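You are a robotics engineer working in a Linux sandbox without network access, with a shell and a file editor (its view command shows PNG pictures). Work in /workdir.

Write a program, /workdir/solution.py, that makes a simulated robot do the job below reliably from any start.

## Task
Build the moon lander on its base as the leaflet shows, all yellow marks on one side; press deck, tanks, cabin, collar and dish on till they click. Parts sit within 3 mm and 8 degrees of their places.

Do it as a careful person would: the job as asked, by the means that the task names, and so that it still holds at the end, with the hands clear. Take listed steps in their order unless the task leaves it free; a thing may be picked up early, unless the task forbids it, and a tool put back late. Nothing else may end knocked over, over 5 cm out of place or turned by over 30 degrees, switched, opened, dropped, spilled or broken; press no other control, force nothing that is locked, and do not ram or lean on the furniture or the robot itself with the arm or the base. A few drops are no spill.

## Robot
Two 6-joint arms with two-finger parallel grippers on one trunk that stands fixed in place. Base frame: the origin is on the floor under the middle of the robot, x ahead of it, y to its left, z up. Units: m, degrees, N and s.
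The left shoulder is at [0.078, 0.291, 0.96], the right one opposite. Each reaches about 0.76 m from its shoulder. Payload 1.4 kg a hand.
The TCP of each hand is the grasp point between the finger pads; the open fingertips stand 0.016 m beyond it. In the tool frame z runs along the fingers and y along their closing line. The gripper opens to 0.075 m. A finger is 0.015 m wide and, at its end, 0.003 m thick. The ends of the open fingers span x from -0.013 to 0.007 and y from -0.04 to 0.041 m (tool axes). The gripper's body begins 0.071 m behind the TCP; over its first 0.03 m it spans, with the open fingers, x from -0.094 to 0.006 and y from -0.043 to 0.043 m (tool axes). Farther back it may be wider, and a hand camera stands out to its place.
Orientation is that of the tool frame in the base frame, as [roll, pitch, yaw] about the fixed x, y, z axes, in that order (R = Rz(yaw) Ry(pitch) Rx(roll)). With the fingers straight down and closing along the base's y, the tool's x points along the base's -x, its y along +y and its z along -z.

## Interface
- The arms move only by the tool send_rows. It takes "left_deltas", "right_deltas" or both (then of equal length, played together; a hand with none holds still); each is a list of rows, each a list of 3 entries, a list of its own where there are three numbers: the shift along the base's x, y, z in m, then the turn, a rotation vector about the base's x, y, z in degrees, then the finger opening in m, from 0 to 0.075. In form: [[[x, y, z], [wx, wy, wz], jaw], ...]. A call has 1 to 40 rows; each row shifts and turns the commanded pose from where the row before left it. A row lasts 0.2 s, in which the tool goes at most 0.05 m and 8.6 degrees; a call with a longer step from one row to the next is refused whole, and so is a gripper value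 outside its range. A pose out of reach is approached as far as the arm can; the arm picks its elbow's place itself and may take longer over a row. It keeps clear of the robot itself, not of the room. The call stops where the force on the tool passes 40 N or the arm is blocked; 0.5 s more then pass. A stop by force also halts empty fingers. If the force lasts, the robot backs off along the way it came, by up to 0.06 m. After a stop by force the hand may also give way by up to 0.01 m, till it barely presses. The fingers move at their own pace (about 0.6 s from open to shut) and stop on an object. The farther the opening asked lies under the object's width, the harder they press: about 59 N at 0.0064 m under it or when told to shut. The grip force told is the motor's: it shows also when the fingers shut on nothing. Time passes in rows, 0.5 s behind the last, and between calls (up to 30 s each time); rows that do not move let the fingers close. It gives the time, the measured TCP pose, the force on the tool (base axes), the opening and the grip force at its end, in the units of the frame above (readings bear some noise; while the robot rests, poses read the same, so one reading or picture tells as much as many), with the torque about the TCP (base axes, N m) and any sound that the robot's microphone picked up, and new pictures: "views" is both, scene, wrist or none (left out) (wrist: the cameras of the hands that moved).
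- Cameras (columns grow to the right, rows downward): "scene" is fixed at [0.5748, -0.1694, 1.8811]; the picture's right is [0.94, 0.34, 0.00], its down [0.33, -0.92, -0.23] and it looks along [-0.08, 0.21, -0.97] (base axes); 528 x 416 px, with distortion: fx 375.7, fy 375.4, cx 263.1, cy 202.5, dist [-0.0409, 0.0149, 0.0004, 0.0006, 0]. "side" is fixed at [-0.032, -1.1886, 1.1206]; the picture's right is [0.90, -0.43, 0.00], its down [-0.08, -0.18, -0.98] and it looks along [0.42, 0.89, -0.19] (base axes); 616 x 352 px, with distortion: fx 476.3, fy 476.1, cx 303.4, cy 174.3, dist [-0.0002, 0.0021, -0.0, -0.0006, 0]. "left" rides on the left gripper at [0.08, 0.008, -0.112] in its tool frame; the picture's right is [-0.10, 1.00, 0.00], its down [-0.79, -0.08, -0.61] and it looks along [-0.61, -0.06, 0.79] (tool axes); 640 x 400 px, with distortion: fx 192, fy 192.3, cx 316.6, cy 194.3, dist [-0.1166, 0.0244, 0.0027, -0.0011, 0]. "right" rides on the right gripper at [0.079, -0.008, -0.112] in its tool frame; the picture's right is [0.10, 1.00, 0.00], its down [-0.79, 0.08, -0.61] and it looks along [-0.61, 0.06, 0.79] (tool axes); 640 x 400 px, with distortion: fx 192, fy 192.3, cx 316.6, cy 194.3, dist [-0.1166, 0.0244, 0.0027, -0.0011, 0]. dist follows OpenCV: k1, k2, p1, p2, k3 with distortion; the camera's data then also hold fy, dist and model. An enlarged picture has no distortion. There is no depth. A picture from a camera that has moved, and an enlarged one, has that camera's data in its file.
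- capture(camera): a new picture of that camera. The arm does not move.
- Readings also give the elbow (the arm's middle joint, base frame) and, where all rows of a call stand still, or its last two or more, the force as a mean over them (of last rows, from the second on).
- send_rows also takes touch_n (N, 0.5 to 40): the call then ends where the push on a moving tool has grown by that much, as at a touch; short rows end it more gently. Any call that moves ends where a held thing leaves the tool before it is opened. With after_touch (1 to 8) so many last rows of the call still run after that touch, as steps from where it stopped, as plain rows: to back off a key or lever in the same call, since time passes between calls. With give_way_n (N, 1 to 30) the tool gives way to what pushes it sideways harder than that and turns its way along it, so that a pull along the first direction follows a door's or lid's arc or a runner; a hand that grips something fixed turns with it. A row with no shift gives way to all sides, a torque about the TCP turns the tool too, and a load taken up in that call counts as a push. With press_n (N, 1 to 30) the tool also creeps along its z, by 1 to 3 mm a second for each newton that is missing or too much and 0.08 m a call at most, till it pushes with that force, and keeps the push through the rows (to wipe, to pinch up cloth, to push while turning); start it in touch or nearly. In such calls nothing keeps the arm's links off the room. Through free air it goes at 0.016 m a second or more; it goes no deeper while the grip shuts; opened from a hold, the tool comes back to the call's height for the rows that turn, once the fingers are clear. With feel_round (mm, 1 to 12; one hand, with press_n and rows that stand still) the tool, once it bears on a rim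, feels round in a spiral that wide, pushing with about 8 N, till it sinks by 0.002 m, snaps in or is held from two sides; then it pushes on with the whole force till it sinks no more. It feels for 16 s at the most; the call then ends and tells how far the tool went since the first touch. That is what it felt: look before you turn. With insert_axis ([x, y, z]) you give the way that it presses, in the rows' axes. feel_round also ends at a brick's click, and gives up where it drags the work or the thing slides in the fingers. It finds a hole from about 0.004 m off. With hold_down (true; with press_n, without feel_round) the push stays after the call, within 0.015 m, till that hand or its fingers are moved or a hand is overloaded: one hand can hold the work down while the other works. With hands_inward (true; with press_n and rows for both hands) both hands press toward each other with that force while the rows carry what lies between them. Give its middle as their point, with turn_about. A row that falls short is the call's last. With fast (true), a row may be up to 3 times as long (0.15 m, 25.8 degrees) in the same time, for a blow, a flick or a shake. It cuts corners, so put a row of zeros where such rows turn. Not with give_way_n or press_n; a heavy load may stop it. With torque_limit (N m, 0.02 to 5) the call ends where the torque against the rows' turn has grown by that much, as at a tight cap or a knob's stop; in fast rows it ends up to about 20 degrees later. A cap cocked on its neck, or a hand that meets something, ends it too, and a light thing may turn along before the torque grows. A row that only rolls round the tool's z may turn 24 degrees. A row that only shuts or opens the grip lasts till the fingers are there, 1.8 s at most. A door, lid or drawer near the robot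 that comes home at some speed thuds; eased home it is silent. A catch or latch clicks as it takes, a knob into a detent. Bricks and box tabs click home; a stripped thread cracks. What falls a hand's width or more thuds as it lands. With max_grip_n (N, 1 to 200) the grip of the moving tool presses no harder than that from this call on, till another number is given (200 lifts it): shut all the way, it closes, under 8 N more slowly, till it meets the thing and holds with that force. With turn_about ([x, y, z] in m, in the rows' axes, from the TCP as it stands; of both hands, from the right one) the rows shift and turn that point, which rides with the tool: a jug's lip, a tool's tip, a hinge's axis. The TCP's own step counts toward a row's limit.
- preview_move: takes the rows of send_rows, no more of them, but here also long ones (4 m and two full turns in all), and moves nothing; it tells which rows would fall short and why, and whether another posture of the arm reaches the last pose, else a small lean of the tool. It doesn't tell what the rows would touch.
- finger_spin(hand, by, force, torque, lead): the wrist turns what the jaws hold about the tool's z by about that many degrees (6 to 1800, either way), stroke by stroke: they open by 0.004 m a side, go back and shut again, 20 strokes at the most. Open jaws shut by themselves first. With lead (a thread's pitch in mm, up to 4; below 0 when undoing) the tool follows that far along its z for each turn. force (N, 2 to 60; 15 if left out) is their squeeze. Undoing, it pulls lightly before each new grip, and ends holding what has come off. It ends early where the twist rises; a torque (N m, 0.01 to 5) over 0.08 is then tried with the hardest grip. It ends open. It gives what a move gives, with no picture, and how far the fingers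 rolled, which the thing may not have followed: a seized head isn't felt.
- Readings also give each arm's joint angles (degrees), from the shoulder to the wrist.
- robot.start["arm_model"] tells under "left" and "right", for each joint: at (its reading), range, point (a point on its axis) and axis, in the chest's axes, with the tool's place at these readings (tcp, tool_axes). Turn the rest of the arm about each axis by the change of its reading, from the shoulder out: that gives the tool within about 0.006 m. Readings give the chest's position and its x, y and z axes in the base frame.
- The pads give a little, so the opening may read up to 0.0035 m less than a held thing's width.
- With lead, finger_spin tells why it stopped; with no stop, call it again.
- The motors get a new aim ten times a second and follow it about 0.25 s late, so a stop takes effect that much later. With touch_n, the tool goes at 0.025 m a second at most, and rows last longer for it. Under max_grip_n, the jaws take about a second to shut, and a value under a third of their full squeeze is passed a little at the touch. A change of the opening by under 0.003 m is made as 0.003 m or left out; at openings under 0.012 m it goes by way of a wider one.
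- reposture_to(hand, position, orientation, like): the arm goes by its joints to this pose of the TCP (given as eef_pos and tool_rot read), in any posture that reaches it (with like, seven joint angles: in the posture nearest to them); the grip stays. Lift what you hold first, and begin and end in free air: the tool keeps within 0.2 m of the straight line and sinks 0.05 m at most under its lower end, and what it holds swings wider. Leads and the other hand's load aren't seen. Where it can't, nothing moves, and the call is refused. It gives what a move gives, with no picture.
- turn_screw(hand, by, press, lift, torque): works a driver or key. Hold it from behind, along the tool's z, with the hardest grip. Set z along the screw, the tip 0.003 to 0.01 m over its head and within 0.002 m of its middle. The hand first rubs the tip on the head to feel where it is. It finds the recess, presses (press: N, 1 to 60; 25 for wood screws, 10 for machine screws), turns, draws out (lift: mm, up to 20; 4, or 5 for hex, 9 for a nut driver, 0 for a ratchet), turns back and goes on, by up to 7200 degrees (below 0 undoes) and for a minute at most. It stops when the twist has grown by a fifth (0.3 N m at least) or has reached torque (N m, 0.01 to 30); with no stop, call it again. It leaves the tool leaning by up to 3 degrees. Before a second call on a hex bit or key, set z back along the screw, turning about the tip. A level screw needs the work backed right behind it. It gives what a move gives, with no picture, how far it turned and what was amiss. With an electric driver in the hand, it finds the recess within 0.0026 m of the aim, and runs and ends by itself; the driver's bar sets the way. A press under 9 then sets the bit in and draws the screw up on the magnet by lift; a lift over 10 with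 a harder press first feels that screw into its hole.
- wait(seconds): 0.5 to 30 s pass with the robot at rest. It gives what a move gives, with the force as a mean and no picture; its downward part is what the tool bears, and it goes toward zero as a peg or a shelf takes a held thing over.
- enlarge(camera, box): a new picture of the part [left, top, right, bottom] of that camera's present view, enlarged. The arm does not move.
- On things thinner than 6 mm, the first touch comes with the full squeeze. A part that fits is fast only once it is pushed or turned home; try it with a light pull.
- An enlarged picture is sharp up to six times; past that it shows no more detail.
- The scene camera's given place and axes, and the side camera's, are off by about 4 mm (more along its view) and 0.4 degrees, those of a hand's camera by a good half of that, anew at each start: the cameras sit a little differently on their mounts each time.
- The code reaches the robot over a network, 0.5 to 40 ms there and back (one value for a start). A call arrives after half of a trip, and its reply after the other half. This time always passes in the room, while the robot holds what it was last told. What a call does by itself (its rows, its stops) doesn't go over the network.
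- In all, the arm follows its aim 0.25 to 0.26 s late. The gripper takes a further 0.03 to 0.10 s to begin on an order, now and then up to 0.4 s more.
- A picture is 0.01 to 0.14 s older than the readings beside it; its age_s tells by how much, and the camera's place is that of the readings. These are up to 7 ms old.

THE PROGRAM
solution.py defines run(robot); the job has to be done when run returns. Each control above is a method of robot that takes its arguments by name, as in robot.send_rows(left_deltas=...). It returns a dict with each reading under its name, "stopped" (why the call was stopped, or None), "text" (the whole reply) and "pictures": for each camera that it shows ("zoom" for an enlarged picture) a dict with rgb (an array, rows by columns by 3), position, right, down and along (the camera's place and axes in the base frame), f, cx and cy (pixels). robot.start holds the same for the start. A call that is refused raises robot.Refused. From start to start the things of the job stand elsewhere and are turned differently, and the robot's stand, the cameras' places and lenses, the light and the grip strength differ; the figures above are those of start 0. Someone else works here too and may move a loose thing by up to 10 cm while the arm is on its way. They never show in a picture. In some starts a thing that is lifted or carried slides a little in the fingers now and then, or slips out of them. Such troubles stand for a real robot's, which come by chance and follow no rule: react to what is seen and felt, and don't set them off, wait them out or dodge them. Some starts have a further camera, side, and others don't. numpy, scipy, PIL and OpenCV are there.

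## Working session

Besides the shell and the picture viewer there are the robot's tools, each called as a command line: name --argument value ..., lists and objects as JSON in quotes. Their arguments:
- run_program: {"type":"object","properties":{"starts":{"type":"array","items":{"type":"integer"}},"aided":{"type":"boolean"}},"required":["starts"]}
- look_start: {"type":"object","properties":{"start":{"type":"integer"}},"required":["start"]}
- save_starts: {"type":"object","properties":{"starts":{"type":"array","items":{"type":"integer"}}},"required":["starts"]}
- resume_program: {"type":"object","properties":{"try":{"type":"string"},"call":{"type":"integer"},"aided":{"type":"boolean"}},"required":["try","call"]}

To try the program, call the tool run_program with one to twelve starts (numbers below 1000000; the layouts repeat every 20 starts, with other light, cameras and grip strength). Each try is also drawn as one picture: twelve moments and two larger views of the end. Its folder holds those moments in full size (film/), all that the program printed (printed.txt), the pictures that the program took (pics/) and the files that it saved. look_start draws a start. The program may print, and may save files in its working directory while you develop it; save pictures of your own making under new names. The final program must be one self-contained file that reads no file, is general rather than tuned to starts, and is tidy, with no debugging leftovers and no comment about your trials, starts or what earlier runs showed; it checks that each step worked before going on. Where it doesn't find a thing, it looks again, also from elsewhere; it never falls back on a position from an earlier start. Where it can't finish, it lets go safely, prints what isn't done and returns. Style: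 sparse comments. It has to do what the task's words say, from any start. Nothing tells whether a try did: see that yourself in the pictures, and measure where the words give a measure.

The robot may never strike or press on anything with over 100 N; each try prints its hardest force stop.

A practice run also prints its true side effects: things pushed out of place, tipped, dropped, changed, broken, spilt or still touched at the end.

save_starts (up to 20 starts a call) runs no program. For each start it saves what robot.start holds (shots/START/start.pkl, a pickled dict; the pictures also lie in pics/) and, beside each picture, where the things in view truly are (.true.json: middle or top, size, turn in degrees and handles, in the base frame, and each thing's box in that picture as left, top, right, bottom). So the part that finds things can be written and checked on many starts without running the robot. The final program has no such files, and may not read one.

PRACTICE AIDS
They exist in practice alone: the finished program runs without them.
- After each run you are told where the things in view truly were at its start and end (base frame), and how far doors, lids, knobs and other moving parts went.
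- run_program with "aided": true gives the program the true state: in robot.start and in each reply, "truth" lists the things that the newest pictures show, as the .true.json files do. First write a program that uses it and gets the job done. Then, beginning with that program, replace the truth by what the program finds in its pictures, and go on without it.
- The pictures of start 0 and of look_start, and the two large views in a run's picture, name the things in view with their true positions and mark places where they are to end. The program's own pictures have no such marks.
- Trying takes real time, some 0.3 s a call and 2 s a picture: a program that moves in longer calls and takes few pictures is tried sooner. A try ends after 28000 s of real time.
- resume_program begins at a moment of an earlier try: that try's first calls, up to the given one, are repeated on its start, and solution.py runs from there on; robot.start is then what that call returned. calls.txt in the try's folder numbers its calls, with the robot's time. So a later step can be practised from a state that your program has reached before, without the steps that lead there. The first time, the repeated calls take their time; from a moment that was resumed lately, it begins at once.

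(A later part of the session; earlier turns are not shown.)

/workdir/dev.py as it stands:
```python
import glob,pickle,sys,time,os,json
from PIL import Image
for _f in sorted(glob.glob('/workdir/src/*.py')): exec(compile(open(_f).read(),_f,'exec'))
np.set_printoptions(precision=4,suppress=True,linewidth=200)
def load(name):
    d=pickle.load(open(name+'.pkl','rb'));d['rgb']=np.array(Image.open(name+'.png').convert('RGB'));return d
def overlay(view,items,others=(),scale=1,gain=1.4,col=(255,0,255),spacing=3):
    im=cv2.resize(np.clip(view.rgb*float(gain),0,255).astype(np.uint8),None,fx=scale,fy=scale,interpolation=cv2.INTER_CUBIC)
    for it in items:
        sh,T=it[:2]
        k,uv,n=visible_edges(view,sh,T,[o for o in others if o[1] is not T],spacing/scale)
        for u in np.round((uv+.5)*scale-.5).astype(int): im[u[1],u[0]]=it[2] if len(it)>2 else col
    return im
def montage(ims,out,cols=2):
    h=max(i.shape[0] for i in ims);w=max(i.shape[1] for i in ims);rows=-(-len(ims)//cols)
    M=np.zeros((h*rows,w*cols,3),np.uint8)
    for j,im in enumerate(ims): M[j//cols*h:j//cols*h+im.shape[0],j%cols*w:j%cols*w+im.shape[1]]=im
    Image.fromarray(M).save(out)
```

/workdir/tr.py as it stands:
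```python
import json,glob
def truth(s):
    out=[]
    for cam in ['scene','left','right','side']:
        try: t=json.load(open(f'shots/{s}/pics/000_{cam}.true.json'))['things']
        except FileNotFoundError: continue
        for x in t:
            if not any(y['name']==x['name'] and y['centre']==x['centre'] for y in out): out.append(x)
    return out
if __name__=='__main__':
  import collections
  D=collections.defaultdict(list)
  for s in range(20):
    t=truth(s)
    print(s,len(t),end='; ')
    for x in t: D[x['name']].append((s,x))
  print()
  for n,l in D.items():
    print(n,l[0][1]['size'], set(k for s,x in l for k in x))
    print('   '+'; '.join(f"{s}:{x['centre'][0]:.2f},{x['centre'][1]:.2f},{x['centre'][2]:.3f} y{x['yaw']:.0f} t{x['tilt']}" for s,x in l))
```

View /workdir/start0/pics/000_scene.png

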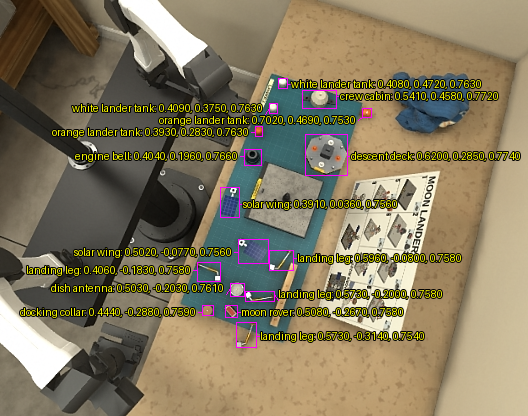

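View /workdir/start0/pics/000_side.png

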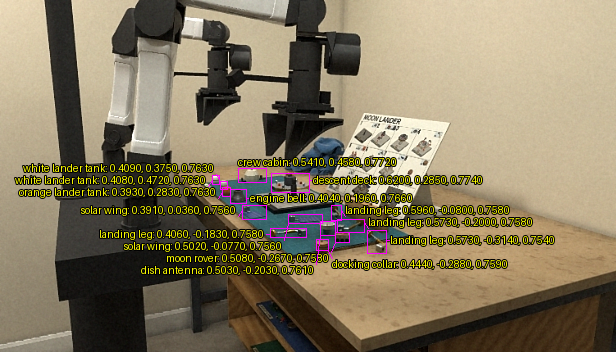

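```bash
cd /workdir; python tr.py; cat lib1.py; cat fcal2.py; ls v runs runs/006_start0 | head -150
```

```text
0 16; 1 16; 2 16; 3 16; 4 16; 5 16; 6 16; 7 16; 8 16; 9 16; 10 16; 11 16; 12 16; 13 16; 14 16; 15 16; 16 16; 17 16; 18 16; 19 16; 
engine bell [0.05, 0.05, 0.034] {'size', 'foot_top_z', 'yaw', 'centre', 'box', 'name', 'tilt'}
   0:0.40,0.20,0.766 y-93 t0; 1:0.35,0.05,0.766 y9 t0; 2:0.42,0.12,0.766 y92 t0; 3:0.43,0.06,0.766 y-177 t0; 4:0.51,0.28,0.766 y10 t0; 5:0.47,0.10,0.766 y-90 t0; 6:0.45,0.06,0.766 y53 t0; 7:0.51,0.17,0.766 y145 t0; 8:0.28,0.08,0.766 y78 t0; 9:0.41,0.10,0.766 y-90 t0; 10:0.39,0.14,0.766 y147 t0; 11:0.35,0.23,0.766 y-40 t0; 12:0.32,0.08,0.766 y21 t0; 13:0.37,-0.07,0.766 y-9 t0; 14:0.35,0.27,0.766 y29 t0; 15:0.28,0.03,0.766 y-157 t0; 16:0.45,0.07,0.766 y-158 t0; 17:0.32,0.14,0.766 y-90 t0; 18:0.42,0.09,0.766 y70 t0; 19:0.36,0.04,0.766 y-90 t0
landing leg [0.056, 0.02, 0.068] {'size', 'foot_top_z', 'yaw', 'centre', 'box', 'name', 'tilt'}
   0:0.41,-0.18,0.758 y109 t92; 0:0.60,-0.08,0.758 y4 t92; 0:0.57,-0.31,0.754 y19 t100; 0:0.57,-0.20,0.758 y-42 t92; 1:0.56,-0.25,0.758 y-144 t92; 1:0.58,-0.46,0.754 y174 t90; 1:0.41,-0.35,0.758 y31 t92; 1:0.35,-0.30,0.758 y-69 t92; 2:0.67,-0.15,0.783 y-180 t0; 2:0.65,-0.21,0.758 y-151 t92; 2:0.60,-0.31,0.758 y-84 t92; 2:0.46,-0.24,0.758 y72 t92; 3:0.46,-0.24,0.758 y101 t92; 3:0.64,-0.26,0.758 y177 t92; 3:0.57,-0.39,0.754 y-173 t90; 3:0.61,-0.35,0.758 y87 t92; 4:0.51,-0.11,0.758 y-107 t92; 4:0.67,-0.15,0.783 y-180 t0; 4:0.46,-0.08,0.758 y-127 t92; 4:0.58,-0.31,0.754 y19 t100; 5:0.48,-0.40,0.758 y-22 t92; 5:0.61,-0.27,0.758 y40 t92; 5:0.54,-0.23,0.758 y-124 t92; 5:0.62,-0.44,0.754 y0 t99; 6:0.53,-0.48,0.758 y-87 t92; 6:0.61,-0.35,0.783 y-180 t0; 6:0.41,-0.36,0.758 y102 t92; 6:0.60,-0.46,0.758 y16 t92; 7:0.57,-0.36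,0.758 y-131 t92; 7:0.67,-0.25,0.783 y-180 t0; 7:0.47,-0.25,0.758 y-69 t92; 7:0.65,-0.34,0.758 y11 t92; 8:0.51,-0.23,0.783 y-120 t3; 8:0.39,-0.26,0.758 y-79 t92; 8:0.52,-0.29,0.783 y-180 t0; 8:0.51,-0.38,0.754 y-122 t90; 9:0.60,-0.45,0.754 y-100 t90; 9:0.47,-0.46,0.754 y27 t100; 9:0.61,-0.24,0.758 y-152 t92; 9:0.61,-0.39,0.783 y-180 t0; 10:0.61,-0.20,0.783 y-180 t0; 10:0.41,-0.18,0.758 y-98 t92; 10:0.57,-0.26,0.758 y20 t92; 10:0.47,-0.41,0.754 y51 t100; 11:0.36,-0.24,0.758 y-163 t92; 11:0.44,-0.19,0.758 y116 t92; 11:0.56,-0.19,0.783 y180 t0; 11:0.56,-0.24,0.761 y-45 t63; 12:0.56,-0.30,0.783 y-180 t0; 12:0.54,-0.38,0.758 y52 t92; 12:0.44,-0.37,0.758 y27 t92; 12:0.56,-0.44,0.783 y-180 t0; 13:0.61,-0.25,0.783 y-180 t0; 13:0.58,-0.47,0.754 y45 t100; 13:0.44,-0.34,0.758 y-93 t92; 13:0.57,-0.31,0.758 y170 t92; 14:0.55,-0.18,0.760 y161 t81; 14:0.53,-0.21,0.758 y-24 t97; 14:0.59,-0.30,0.754 y-163 t90; 14:0.38,-0.30,0.754 y57 t98; 15:0.39,-0.33,0.758 y11 t92; 15:0.51,-0.24,0.758 y2 t92; 15:0.39,-0.40,0.758 y-134 t92; 15:0.52,-0.45,0.756 y116 t76; 16:0.67,-0.27,0.783 y-164 t0; 16:0.47,-0.29,0.758 y153 t92; 16:0.68,-0.42,0.750 y134 t85; 16:0.61,-0.34,0.758 y178 t92; 17:0.48,-0.33,0.758 y163 t92; 17:0.46,-0.26,0.758 y17 t92; 17:0.34,-0.21,0.758 y132 t92; 17:0.32,-0.29,0.758 y61 t92; 18:0.67,-0.25,0.783 y-180 t0; 18:0.67,-0.30,0.783 y-180 t0; 18:0.57,-0.41,0.758 y-49 t92; 18:0.67,-0.39,0.783 y-180 t0; 19:0.56,-0.30,0.783 y-180 t0; 19:0.56,-0.35,0.783 y-180 t0; 19:0.56,-0.39,0.783 y-180 t0; 19:0.56,-0.50,0.754 y-5 t100
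solar wing [0.088, 0.044, 0.014] {'size', 'foot_top_z', 'yaw', 'centre', 'box', 'name', 'tilt'}
   0:0.50,-0.08,0.756 y-11 t0; 0:0.39,0.04,0.756 y-84 t0; 1:0.44,-0.21,0.756 y-138 t0; 1:0.34,-0.23,0.756 y-112 t0; 2:0.53,-0.10,0.756 y-17 t0; 2:0.43,-0.04,0.756 y87 t0; 3:0.53,-0.17,0.756 y-99 t0; 3:0.43,-0.11,0.756 y179 t0; 4:0.42,-0.00,0.756 y-105 t0; 4:0.43,0.13,0.756 y145 t0; 5:0.43,-0.06,0.756 y110 t0; 5:0.46,-0.21,0.756 y-94 t0; 6:0.50,-0.28,0.756 y63 t0; 6:0.39,-0.25,0.756 y176 t0; 7:0.50,-0.15,0.756 y-179 t0; 7:0.43,-0.07,0.756 y-33 t0; 8:0.42,-0.17,0.756 y-80 t0; 8:0.29,-0.02,0.756 y122 t0; 9:0.39,-0.07,0.756 y-137 t0; 9:0.45,-0.21,0.756 y-12 t0; 10:0.56,-0.14,0.756 y-2 t0; 10:0.39,-0.04,0.756 y78 t0; 11:0.48,-0.09,0.756 y-90 t0; 11:0.40,-0.09,0.756 y-90 t0; 12:0.48,-0.29,0.756 y-90 t0; 12:0.32,-0.24,0.756 y70 t0; 13:0.53,-0.24,0.756 y-90 t0; 13:0.44,-0.19,0.756 y-11 t0; 14:0.48,-0.09,0.756 y-90 t0; 14:0.34,-0.10,0.756 y112 t0; 15:0.39,-0.20,0.756 y7 t0; 15:0.27,-0.13,0.756 y118 t0; 16:0.59,-0.18,0.756 y-97 t0; 16:0.47,-0.15,0.756 y23 t0; 17:0.27,0.02,0.756 y75 t0; 17:0.28,-0.10,0.756 y-129 t0; 18:0.42,-0.09,0.756 y-102 t0; 18:0.48,-0.20,0.756 y8 t0; 19:0.33,-0.28,0.756 y-103 t0; 19:0.47,-0.28,0.756 y-73 t0
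moon rover [0.034, 0.022, 0.018] {'size', 'foot_top_z', 'yaw', 'centre', 'box', 'name', 'tilt'}
   0:0.51,-0.27,0.758 y-28 t0; 1:0.35,-0.41,0.758 y-57 t0; 2:0.47,-0.31,0.758 y17 t0; 3:0.64,-0.31,0.758 y-12 t0; 4:0.47,-0.24,0.758 y53 t0; 5:0.46,-0.35,0.758 y-55 t0; 6:0.47,-0.49,0.758 y-134 t0; 7:0.55,-0.22,0.758 y164 t0; 8:0.31,-0.28,0.758 y-42 t0; 9:0.40,-0.29,0.758 y39 t0; 10:0.41,-0.30,0.758 y113 t0; 11:0.36,-0.17,0.758 y50 t0; 12:0.35,-0.39,0.758 y134 t0; 13:0.48,-0.33,0.758 y179 t0; 14:0.41,-0.10,0.758 y-34 t0; 15:0.44,-0.46,0.755 y-27 t26; 16:0.52,-0.38,0.758 y-57 t0; 17:0.44,-0.20,0.758 y119 t0; 18:0.57,-0.26,0.758 y-120 t0; 19:0.43,-0.40,0.758 y-163 t0
descent deck [0.124, 0.124, 0.051] {'size', 'foot_top_z', 'yaw', 'centre', 'box', 'name', 'tilt'}
   0:0.62,0.28,0.774 y-4 t0; 1:0.54,0.14,0.774 y-90 t0; 2:0.64,0.24,0.774 y-90 t0; 3:0.65,0.18,0.774 y-2 t0; 4:0.65,0.31,0.774 y12 t0; 5:0.64,0.14,0.774 y-90 t0; 6:0.58,0.10,0.774 y-90 t0; 7:0.66,0.21,0.774 y-12 t0; 8:0.48,0.20,0.774 y-90 t0; 9:0.59,0.17,0.774 y-62 t0; 10:0.58,0.20,0.774 y-90 t0; 11:0.54,0.29,0.774 y-90 t0; 12:0.54,0.10,0.774 y-90 t0; 13:0.61,0.14,0.774 y23 t0; 14:0.54,0.29,0.774 y-90 t0; 15:0.48,0.14,0.774 y-90 t0; 16:0.67,0.22,0.774 y-7 t0; 17:0.48,0.20,0.774 y-90 t0; 18:0.64,0.14,0.774 y-90 t0; 19:0.54,0.10,0.774 y-90 t0
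orange lander tank [0.026, 0.026, 0.028] {'size', 'foot_top_z', 'yaw', 'centre', 'box', 'name', 'tilt'}
   0:0.70,0.47,0.753 y-83 t90; 0:0.39,0.28,0.763 y44 t0; 1:0.49,0.39,0.754 y39 t0; 1:0.32,0.21,0.763 y-66 t0; 2:0.61,0.42,0.763 y8 t0; 2:0.52,0.26,0.763 y1 t0; 3:0.56,0.29,0.763 y29 t0; 3:0.52,0.19,0.763 y-178 t0; 4:0.38,0.47,0.753 y88 t90; 4:0.39,0.30,0.753 y90 t90; 5:0.67,0.29,0.763 y121 t0; 5:0.54,0.20,0.763 y47 t0; 6:0.42,0.34,0.754 y11 t0; 6:0.34,0.07,0.752 y-98 t95; 7:0.65,0.44,0.754 y-158 t0; 7:0.43,0.18,0.763 y-105 t0; 8:0.40,0.38,0.763 y-49 t0; 8:0.32,0.26,0.763 y124 t0; 9:0.54,0.38,0.754 y-156 t0; 9:0.46,0.16,0.763 y-81 t0; 10:0.46,0.40,0.763 y123 t0; 10:0.47,0.23,0.763 y-90 t0; 11:0.44,0.44,0.763 y51 t0; 11:0.42,0.34,0.763 y-90 t0; 12:0.63,0.22,0.763 y168 t0; 12:0.33,0.15,0.763 y-171 t0; 13:0.58,0.33,0.763 y87 t0; 13:0.47,0.18,0.763 y-90 t0; 14:0.40,0.45,0.763 y-59 t0; 14:0.43,0.29,0.763 y94 t0; 15:0.35,0.36,0.753 y0 t90; 15:0.34,0.14,0.763 y-4 t0; 16:0.49,0.39,0.763 y25 t0; 16:0.47,0.25,0.763 y-84 t0; 17:0.47,0.47,0.754 y114 t0; 17:0.31,0.26,0.763 y26 t0; 18:0.54,0.32,0.763 y-139 t0; 18:0.73,0.22,0.763 y161 t0; 19:0.63,0.22,0.763 y105 t0; 19:0.29,0.09,0.752 y89 t95
white lander tank [0.026, 0.026, 0.028] {'size', 'foot_top_z', 'yaw', 'centre', 'box', 'name', 'tilt'}
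   0:0.41,0.47,0.763 y117 t0; 0:0.41,0.38,0.763 y52 t0; 1:0.56,0.27,0.763 y-86 t0; 1:0.41,0.21,0.763 y-176 t0; 2:0.41,0.44,0.763 y107 t0; 2:0.41,0.27,0.763 y100 t0; 3:0.53,0.34,0.763 y32 t0; 3:0.43,0.21,0.763 y-179 t0; 4:0.48,0.60,0.754 y80 t0; 4:0.51,0.35,0.763 y175 t0; 5:0.47,0.45,0.754 y-161 t0; 5:0.44,0.15,0.763 y151 t0; 6:0.36,0.25,0.763 y-28 t0; 6:0.33,0.00,0.752 y93 t95; 7:0.39,0.34,0.753 y82 t90; 7:0.46,0.27,0.763 y-77 t0; 8:0.35,0.45,0.754 y3 t0; 8:0.29,0.22,0.763 y167 t0; 9:0.46,0.41,0.754 y76 t0; 9:0.39,0.22,0.763 y136 t0; 10:0.39,0.43,0.754 y-112 t0; 10:0.40,0.22,0.763 y-102 t0; 11:0.37,0.38,0.763 y-13 t0; 11:0.38,0.31,0.763 y-62 t0; 12:0.46,0.37,0.754 y150 t0; 12:0.42,0.08,0.763 y135 t0; 13:0.49,0.27,0.763 y57 t0; 13:0.38,0.15,0.763 y94 t0; 14:0.47,0.46,0.763 y-110 t0; 14:0.35,0.35,0.763 y-171 t0; 15:0.35,0.29,0.763 y-135 t0; 15:0.27,0.15,0.763 y129 t0; 16:0.48,0.48,0.754 y48 t0; 16:0.53,0.18,0.763 y72 t0; 17:0.37,0.33,0.763 y4 t0; 17:0.32,0.21,0.763 y3 t0; 18:0.66,0.44,0.754 y-171 t0; 18:0.41,0.16,0.763 y91 t0; 19:0.32,0.25,0.763 y-169 t0; 19:0.41,0.13,0.763 y13 t0
crew cabin [0.112, 0.054, 0.047] {'size', 'foot_top_z', 'yaw', 'centre', 'box', 'name', 'tilt'}
   0:0.54,0.46,0.772 y-169 t0; 1:0.58,0.38,0.770 y-105 t7; 2:0.47,0.36,0.772 y-155 t0; 3:0.62,0.42,0.768 y-162 t11; 4:0.67,0.51,0.772 y53 t10; 5:0.60,0.39,0.763 y-153 t0; 6:0.59,0.23,0.772 y-33 t0; 7:0.55,0.50,0.763 y175 t0; 8:0.59,0.45,0.763 y-5 t0; 9:0.68,0.32,0.772 y-176 t0; 10:0.57,0.41,0.771 y-137 t11; 11:0.65,0.46,0.769 y103 t13; 12:0.51,0.28,0.772 y103 t0; 13:0.52,0.41,0.763 y-172 t0; 14:0.56,0.48,0.772 y-55 t0; 15:0.46,0.30,0.772 y27 t0; 16:0.74,0.37,0.772 y52 t12; 17:0.51,0.39,0.772 y24 t0; 18:0.59,0.26,0.772 y-176 t0; 19:0.39,0.36,0.763 y-140 t0
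docking collar [0.028, 0.028, 0.021] {'size', 'foot_top_z', 'yaw', 'centre', 'box', 'name', 'tilt'}
   0:0.44,-0.29,0.759 y121 t0; 1:0.48,-0.46,0.756 y68 t33; 2:0.54,-0.22,0.759 y-129 t0; 3:0.51,-0.30,0.759 y-1 t0; 4:0.56,-0.22,0.759 y7 t0; 5:0.60,-0.34,0.759 y125 t0; 6:0.49,-0.41,0.759 y174 t0; 7:0.65,-0.29,0.759 y168 t0; 8:0.32,-0.36,0.759 y15 t0; 9:0.51,-0.31,0.759 y-104 t0; 10:0.59,-0.39,0.759 y-112 t0; 11:0.49,-0.31,0.756 y-34 t30; 12:0.37,-0.49,0.759 y-164 t0; 13:0.40,-0.30,0.759 y-18 t0; 14:0.46,-0.19,0.759 y-162 t0; 15:0.44,-0.40,0.759 y161 t0; 16:0.57,-0.27,0.759 y167 t0; 17:0.36,-0.41,0.756 y150 t27; 18:0.45,-0.40,0.759 y-79 t0; 19:0.38,-0.42,0.759 y89 t0
dish antenna [0.038, 0.038, 0.025] {'size', 'foot_top_z', 'yaw', 'centre', 'box', 'name', 'tilt'}
   0:0.50,-0.20,0.761 y28 t0; 1:0.52,-0.30,0.761 y4 t0; 2:0.55,-0.34,0.761 y120 t0; 3:0.46,-0.37,0.761 y14 t0; 4:0.49,-0.32,0.755 y-157 t61; 5:0.58,-0.40,0.761 y-90 t0; 6:0.41,-0.47,0.761 y166 t0; 7:0.47,-0.38,0.761 y-128 t0; 8:0.39,-0.40,0.761 y-141 t0; 9:0.41,-0.42,0.761 y-24 t0; 10:0.52,-0.27,0.761 y86 t0; 11:0.43,-0.26,0.761 y175 t0; 12:0.50,-0.47,0.761 y-152 t0; 13:0.50,-0.44,0.761 y-46 t0; 14:0.47,-0.28,0.761 y-32 t0; 15:0.33,-0.33,0.761 y-152 t0; 16:0.46,-0.42,0.755 y-4 t61; 17:0.49,-0.43,0.755 y-159 t61; 18:0.51,-0.35,0.761 y-128 t0; 19:0.46,-0.47,0.761 y44 t0
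import numpy as np, cv2, time, pickle, os
from PIL import Image
from scipy.spatial.transform import Rotation as Rot
np.set_printoptions(precision=4,suppress=True,linewidth=200)
def rpy(a): return Rot.from_euler('xyz',a,degrees=True).as_matrix()
def rv(v): return Rot.from_rotvec(np.radians(v)).as_matrix()
def logR(R): return np.degrees(Rot.from_matrix(R).as_rotvec())
DOWN=np.diag([-1.,1,-1])
def ori(yaw=0,pitch=0,roll=0):
    return rv([0,0,yaw])@rv([0,-pitch,0])@rv([roll,0,0])@DOWN
def T_(R,p):
    T=np.eye(4);T[:3,:3]=R;T[:3,3]=p;return T
R0=np.array([[0,0,1.],[0,1,0],[-1,0,0]])
LO=np.array([-148,-88,2,-88,2,-118.]);HI=np.array([173,118,175,88,178,118.])
SG={'left':-1,'right':1}
def fk(h,q):
    s=SG[h];Rz=rv([0,0,s*q[0]]);a=q[1];b=a+q[2]-90;t=b+q[3]
    R=Rz@rv([0,t,0])@rv([0,0,-s*(q[4]-90)])@rv([s*q[5],0,0])@R0
    W=np.array([0.06,-s*0.3,0.9601])+Rz@(np.array([.02,0,0])+rv([0,a,0])@[0,0,.264]+rv([0,b,0])@[.245,0,.06]+rv([0,t,0])@[.074,0,0])
    return T_(R,W+R@[.044,0,.1662])
def ik(h,T):
    s=SG[h];R=T[:3,:3];W=T[:3,3]-R@[.044,0,.1662]-[0.06,-s*0.3,0.9601]
    ph=np.degrees(np.arctan2(W[1],W[0]));M=rv([0,0,-ph])@R@R0.T
    be=np.degrees(np.arcsin(np.clip(M[1,0],-1,1)));t=np.arctan2(-M[2,0],M[0,0]);ga=np.degrees(np.arctan2(-M[1,2],M[1,1]))
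    x=np.hypot(W[0],W[1])-.02-.074*np.cos(t);z=W[2]+.074*np.sin(t)
    l1=.264;l2=np.hypot(.245,.06);d=np.hypot(x,z);c=(d*d+l1*l1-l2*l2)/(2*d*l1)
    if abs(c)>=1: return None
    a=np.pi/2-np.arctan2(z,x)-np.arccos(c)
    b=np.arctan2(.06,.245)-np.arctan2(z-l1*np.cos(a),x-l1*np.sin(a))
    a,b,t=np.degrees([a,b,t])
    return np.array([s*ph,a,b-a+90,t-b,90-s*be,s*ga])
def margin(q): return -99 if q is None else min((q-LO).min(),(HI-q).min(),q[2]-22)
class X:
    def __init__(s,robot):
        s.r=robot; s.last=robot.start; s.jaw={'left':0.075,'right':0.075}; s.log=[]
        s.cmd={h:s.pose(h) for h in SG}
    def pose(s,h): return T_(rpy(s.last[h+'_tool_rot']),s.last[h+'_eef_pos'])
    def q(s,h): return np.delete(np.array(s.last[h+'_joint angles']),2)
    def follow(s,h,Ts,jaw=None,hold=0,**k):
        if jaw is not None: s.jaw[h]=jaw
        rows=[];c=s.cmd[h]
        for T in Ts:
            rows.append([(T[:3,3]-c[:3,3]).tolist(),logR(T[:3,:3]@c[:3,:3].T).tolist(),s.jaw[h]]);c=T
        rows+=[[[0,0,0],[0,0,0],s.jaw[h]]]*hold
        s.cmd[h]=c
        for i in range(0,len(rows),40):
            s.last=s.r.send_rows(**{h+'_deltas':rows[i:i+40]},**k)
            if s.last['stopped']: print('STOP',s.last['stopped']);break
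        s.log.append(dict(h=h,cmd=c,read={k:v for k,v in s.last.items() if k not in('pictures','truth')}))
        return s.last
    def goq(s,h,q,**k):
        q0=ik(h,s.cmd[h]);n=1
        while True:
            Ts=[fk(h,q0+(q-q0)*i/n) for i in range(n+1)]
            if all(np.linalg.norm(a[:3,3]-b[:3,3])<.035 and np.linalg.norm(logR(a[:3,:3]@b[:3,:3].T))<8 for a,b in zip(Ts,Ts[1:])): break
            n+=1
        return s.follow(h,Ts[1:],**k)
    def line(s,h,T,step=0.03,**k):
        c=s.cmd[h];dp=T[:3,3]-c[:3,3];dr=logR(T[:3,:3]@c[:3,:3].T)
        n=int(max(1,np.ceil(np.linalg.norm(dp)/step),np.ceil(np.linalg.norm(dr)/7)))
        return s.follow(h,[T_(rv(dr*i/n)@c[:3,:3],c[:3,3]+dp*i/n) for i in range(1,n+1)],**k)
    def keep(s,p,name,extra=None):
        Image.fromarray(p['rgb']).save(name+'.png')
        d={k:v for k,v in p.items() if k!='rgb'}
        d['read']={k:v for k,v in s.last.items() if k not in('pictures','text')}
        d['cmd']=dict(s.cmd)
        if extra: d.update(extra)
        pickle.dump(d,open(name+'.pkl','wb'))
    def cap(s,cam,name):
        r=s.r.capture(camera=cam); p=r['pictures'][cam]; s.keep(p,name); return p
    def zoom(s,cam,box,name):
        r=s.r.enlarge(camera=cam,box=[int(round(b)) for b in box]); p=r['pictures']['zoom']; s.keep(p,name); return p
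    def zoomat(s,cam,p,P,k,name):
        u=proj(p,P)[0];H,W=p['rgb'].shape[:2];w,hh=W/k/2,H/k/2
        u=np.clip(u,[w,hh],[W-w,H-hh])
        return s.zoom(cam,[u[0]-w,u[1]-hh,u[0]+w,u[1]+hh],name)
def proj(p,X):
    R=np.array([p['right'],p['down'],p['along']]); c=(np.atleast_2d(X)-p['position'])@R.T
    x,y=c[:,0]/c[:,2],c[:,1]/c[:,2]
    if 'dist' in p:
        k1,k2,p1,p2,k3=p['dist']; r2=x*x+y*y; g=1+k1*r2+k2*r2*r2+k3*r2**3
        x,y=x*g+2*p1*x*y+p2*(r2+2*x*x),y*g+p1*(r2+2*y*y)+2*p2*x*y
    return np.stack([p['f']*x+p['cx'],p.get('fy',p['f'])*y+p['cy']],1)
def load(name):
    d=pickle.load(open(name+'.pkl','rb'));d['rgb']=np.array(Image.open(name+'.png').convert('RGB'));return d
from dev import *
def m_fing(jaw):
    s=Shape();j=jaw*500
    L=[(16,-4.8,3.0),(-8.5,-23.7,6.9),(-36,-37.7,17.8),(-50,-94,23.8)]
    for g in (-1,1):
        R=[rect((6.7-b)/2,t/2,z,(6.7+b)/2,g*(j+t/2)) for z,b,t in L]
        for a,b in zip(R[1:],R[:-1]): s.loft('dark',a,b,creases=False)
    return s.finish()
sh=m_fing(.075)
for h in HANDS:
  D=[];G=[]
  for s in range(20):
    d=pickle.load(open(f'shots/{s}/start.pkl','rb'));v=View(d['pictures'][h])
    T=frame(Rotation.from_euler('xyz',d[h+'_tool_rot'],degrees=True).as_matrix(),d[h+'_eef_pos']);M=inv(T)@v.given
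    f=fit([Sight(v,sh,[],np.eye(4),2)],M,spread(2.5,.3)[:,:3]);D.append(np.r_[(f.T-M)[:3,3]*1e3,f.score]);G.append(np.r_[M[:3,3]*1e3,np.degrees(rotvec(M[:3,:3])),v.f,v.c])
  D=np.array(D);G=np.array(G);print(h,D.mean(0),D.std(0));print(G.mean(0),G.std(0));print((G[:,:3]+D[:,:3]).std(0))
print(d.keys());print(d['text'][-1500:])
runs:
002_start0
003_start0
004_start0
005_start0
006_start0
006_start19
007_start0
008_start0

runs/006_start0:
bell0.pkl
bell0.png
bell0_w.pkl
bell0_w.png
bell1.pkl
bell1.png
bell1_w.pkl
bell1_w.png
bell2.pkl
bell2.png
bell2_w.pkl
bell2_w.png
cabin0.pkl
cabin0.png
cabin0_w.pkl
cabin0_w.png
cabin1.pkl
cabin1.png
cabin1_w.pkl
cabin1_w.png
cabin2.pkl
cabin2.png
cabin2_w.pkl
cabin2_w.png
calls.txt
collar0.pkl
collar0.png
collar0_w.pkl
collar0_w.png
collar1.pkl
collar1.png
collar1_w.pkl
collar1_w.png
collar2.pkl
collar2.png
collar2_w.pkl
collar2_w.png
deck1.pkl
deck1.png
deck1_w.pkl
deck1_w.png
deck2.pkl
deck2.png
deck2_w.pkl
deck2_w.png
dish0.pkl
dish0.png
dish0_w.pkl
dish0_w.png
dish1.pkl
dish1.png
dish1_w.pkl
dish1_w.png
dish2.pkl
dish2.png
dish2_w.pkl
dish2_w.png
film
film.png
grip0.pkl
grip0.png
grip0b.pkl
grip0b.png
grip1.pkl
grip1.png
grip1b.pkl
grip1b.png
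leg0.pkl
leg0.png
leg0_w.pkl
leg0_w.png
leg1.pkl
leg1.png
leg1_w.pkl
leg1_w.png
leg2.pkl
leg2.png
leg2_w.pkl
leg2_w.png
log.pkl
out.txt
pics
post0.pkl
post0.png
post0_w.pkl
post0_w.png
post1.pkl
post1.png
post1_w.pkl
post1_w.png
post2.pkl
post2.png
post2_w.pkl
post2_w.png
printed.txt
rover0.pkl
rover0.png
rover0_w.pkl
rover0_w.png
rover1.pkl
rover1.png
rover1_w.pkl
rover1_w.png
rover2.pkl
rover2.png
rover2_w.pkl
rover2_w.png
sc.pkl
sc.png
sc0.pkl
sc0.png
sc1.pkl
sc1.png
sc2.pkl
sc2.png
sc3.pkl
sc3.png
sc4.pkl
sc4.png
sc5.pkl
sc5.png
sc6.pkl
sc6.png
sc7.pkl
sc7.png
sc8.pkl
sc8.png
sc9.pkl
sc9.png
sd.pkl
sd.png
solution.py
tank0.pkl
tank0.png
tank0_w.pkl
tank0_w.png
tank1.pkl
tank1.png
tank1_w.pkl
```

```bash
cd /workdir; cat vw.py; python vw.py v/a.png 3 0.8 runs/006_start0/{leg1,wing1,deck1,cabin1,post1,bell1,grip0,grip1b,leg1_w}.png; cat e5.py | head -80
```

```text
import sys
from PIL import Image
def mont(files, out, cols=2, scale=1.0):
    ims=[Image.open(f).convert('RGB') for f in files]
    ims=[im.resize((int(im.size[0]*scale),int(im.size[1]*scale)),Image.LANCZOS) for im in ims]
    w=max(i.size[0] for i in ims); h=max(i.size[1] for i in ims)
    rows=(len(ims)+cols-1)//cols
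    M=Image.new('RGB',(w*cols,h*rows))
    for j,im in enumerate(ims): M.paste(im,((j%cols)*w,(j//cols)*h))
    M.save(out)
if __name__=='__main__':
    mont(sys.argv[4:], sys.argv[1], int(sys.argv[2]), float(sys.argv[3]))
import sys; sys.path.insert(0,'/workdir')
from lib1 import *
out=open('out.txt','w')
def P_(*a): print(*a,file=out,flush=True)
def short(x,h,tag):
    r=x.last;P_(tag,'t',r['time_s'],'pos',np.round(np.array(r[h+'_eef_pos'])*1e3,1),'rot',r[h+'_tool_rot'],'F',r.get(h+'_mean force',r[h+'_contact_force']),'lag',np.round(ik(h,x.cmd[h])-x.q(h),2),r['stopped'])
def extra(r): return [l for l in r['text'].split('\n') if not l.startswith(('left_','right_','chest','time_s'))]
def run(robot):
    x=X(robot);h='left'
    x.goq('right',np.array([-40,0,90,80,90,0.]))
    q0=ik(h,T_(ori(-25,28),[0.53,0.12,0.88]));P_(q0)
    x.goq(h,q0,hold=6)
    for j in (0,3,4,5,1):
        for n,d in enumerate([3,1.5,1,.5,0,-.5,-1,-1.5,-2,-2.5,-2,-1.5,-1,-.5,0,.5,1]):
            q=q0.copy();q[j]+=d*(.6 if j==0 else 1);x.goq(h,q,hold=4);x.cap(h,f'j{j}_{n:02d}')
    x.goq(h,ik(h,T_(ori(-25,28),[0.55,0.165,0.82])),hold=4,jaw=0.0);short(x,h,'above')
    for rep in range(2):
        r=x.line(h,T_(ori(-25,28),[0.55,0.165,0.76]),step=0.004,touch_n=4);short(x,h,'touch');P_(extra(r))
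        P_(robot.preview_move(left_deltas=[[[0,0,0],[0,0,0],0.0]])['text'])
        x.cmd[h]=x.pose(h)
        x.follow(h,[],hold=4);short(x,h,'rest');x.cap(h,f'p{rep}_0')
        if rep==0:
            for i in range(10):
                T=x.cmd[h].copy();T[2,3]-=.006;x.line(h,T,hold=3);short(x,h,'plain');P_(x.last[h+'_torque'])
                if x.last['stopped']: break
        else:
            for f in (5,15,28):
                r=x.follow(h,[],hold=25,press_n=f,insert_axis=[0,0,-1]);short(x,h,f'press{f}');P_(extra(r),x.last[h+'_torque']);x.cap(h,f'p{rep}_{f}')
                x.follow(h,[],hold=3);short(x,h,'after')
        x.cap(h,f'p{rep}_e')
        x.line(h,T_(ori(-25,28),[0.55,0.165,0.82]),hold=4);short(x,h,'up')
        t=time.time()
        try:
            x.last=robot.reposture_to(hand=h,position=[0.55,0.165,0.82],orientation=Rot.from_matrix(ori(-25,28)).as_euler('xyz',degrees=True).tolist());x.cmd[h]=T_(ori(-25,28),[0.55,0.165,0.82]);short(x,h,'repost');P_(extra(x.last))
            x.follow(h,[],hold=4);short(x,h,'rest')
        except robot.Refused as e: P_('refused',e)
    x.goq(h,ik(h,T_(ori(-45,45),[0.42,0.03,0.93])),hold=2,jaw=0.03)
    x.goq('right',ik('right',T_(ori(60,60),[0.40,-0.10,0.90])),hold=2,jaw=0.03)
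    for k in range(9):
        T=T_(ori(60,60),[0.40+0.002*k,-0.07+0.01*k,0.90]);c=x.cmd['right']
        P_(k,robot.preview_move(right_deltas=[[(T[:3,3]-c[:3,3]).tolist(),[0,0,0],0.03]])['text'])
        r=x.line('right',T,hold=3);short(x,'right','near');P_(extra(r))
        if r['stopped']: break
    x.cap('left','near_l');x.cap('right','near_r');sd=x.cap('side','sd');x.zoomat('side',sd,[.42,0,.95],3,'near_s')
    pickle.dump(x.log,open('log.pkl','wb'))
```

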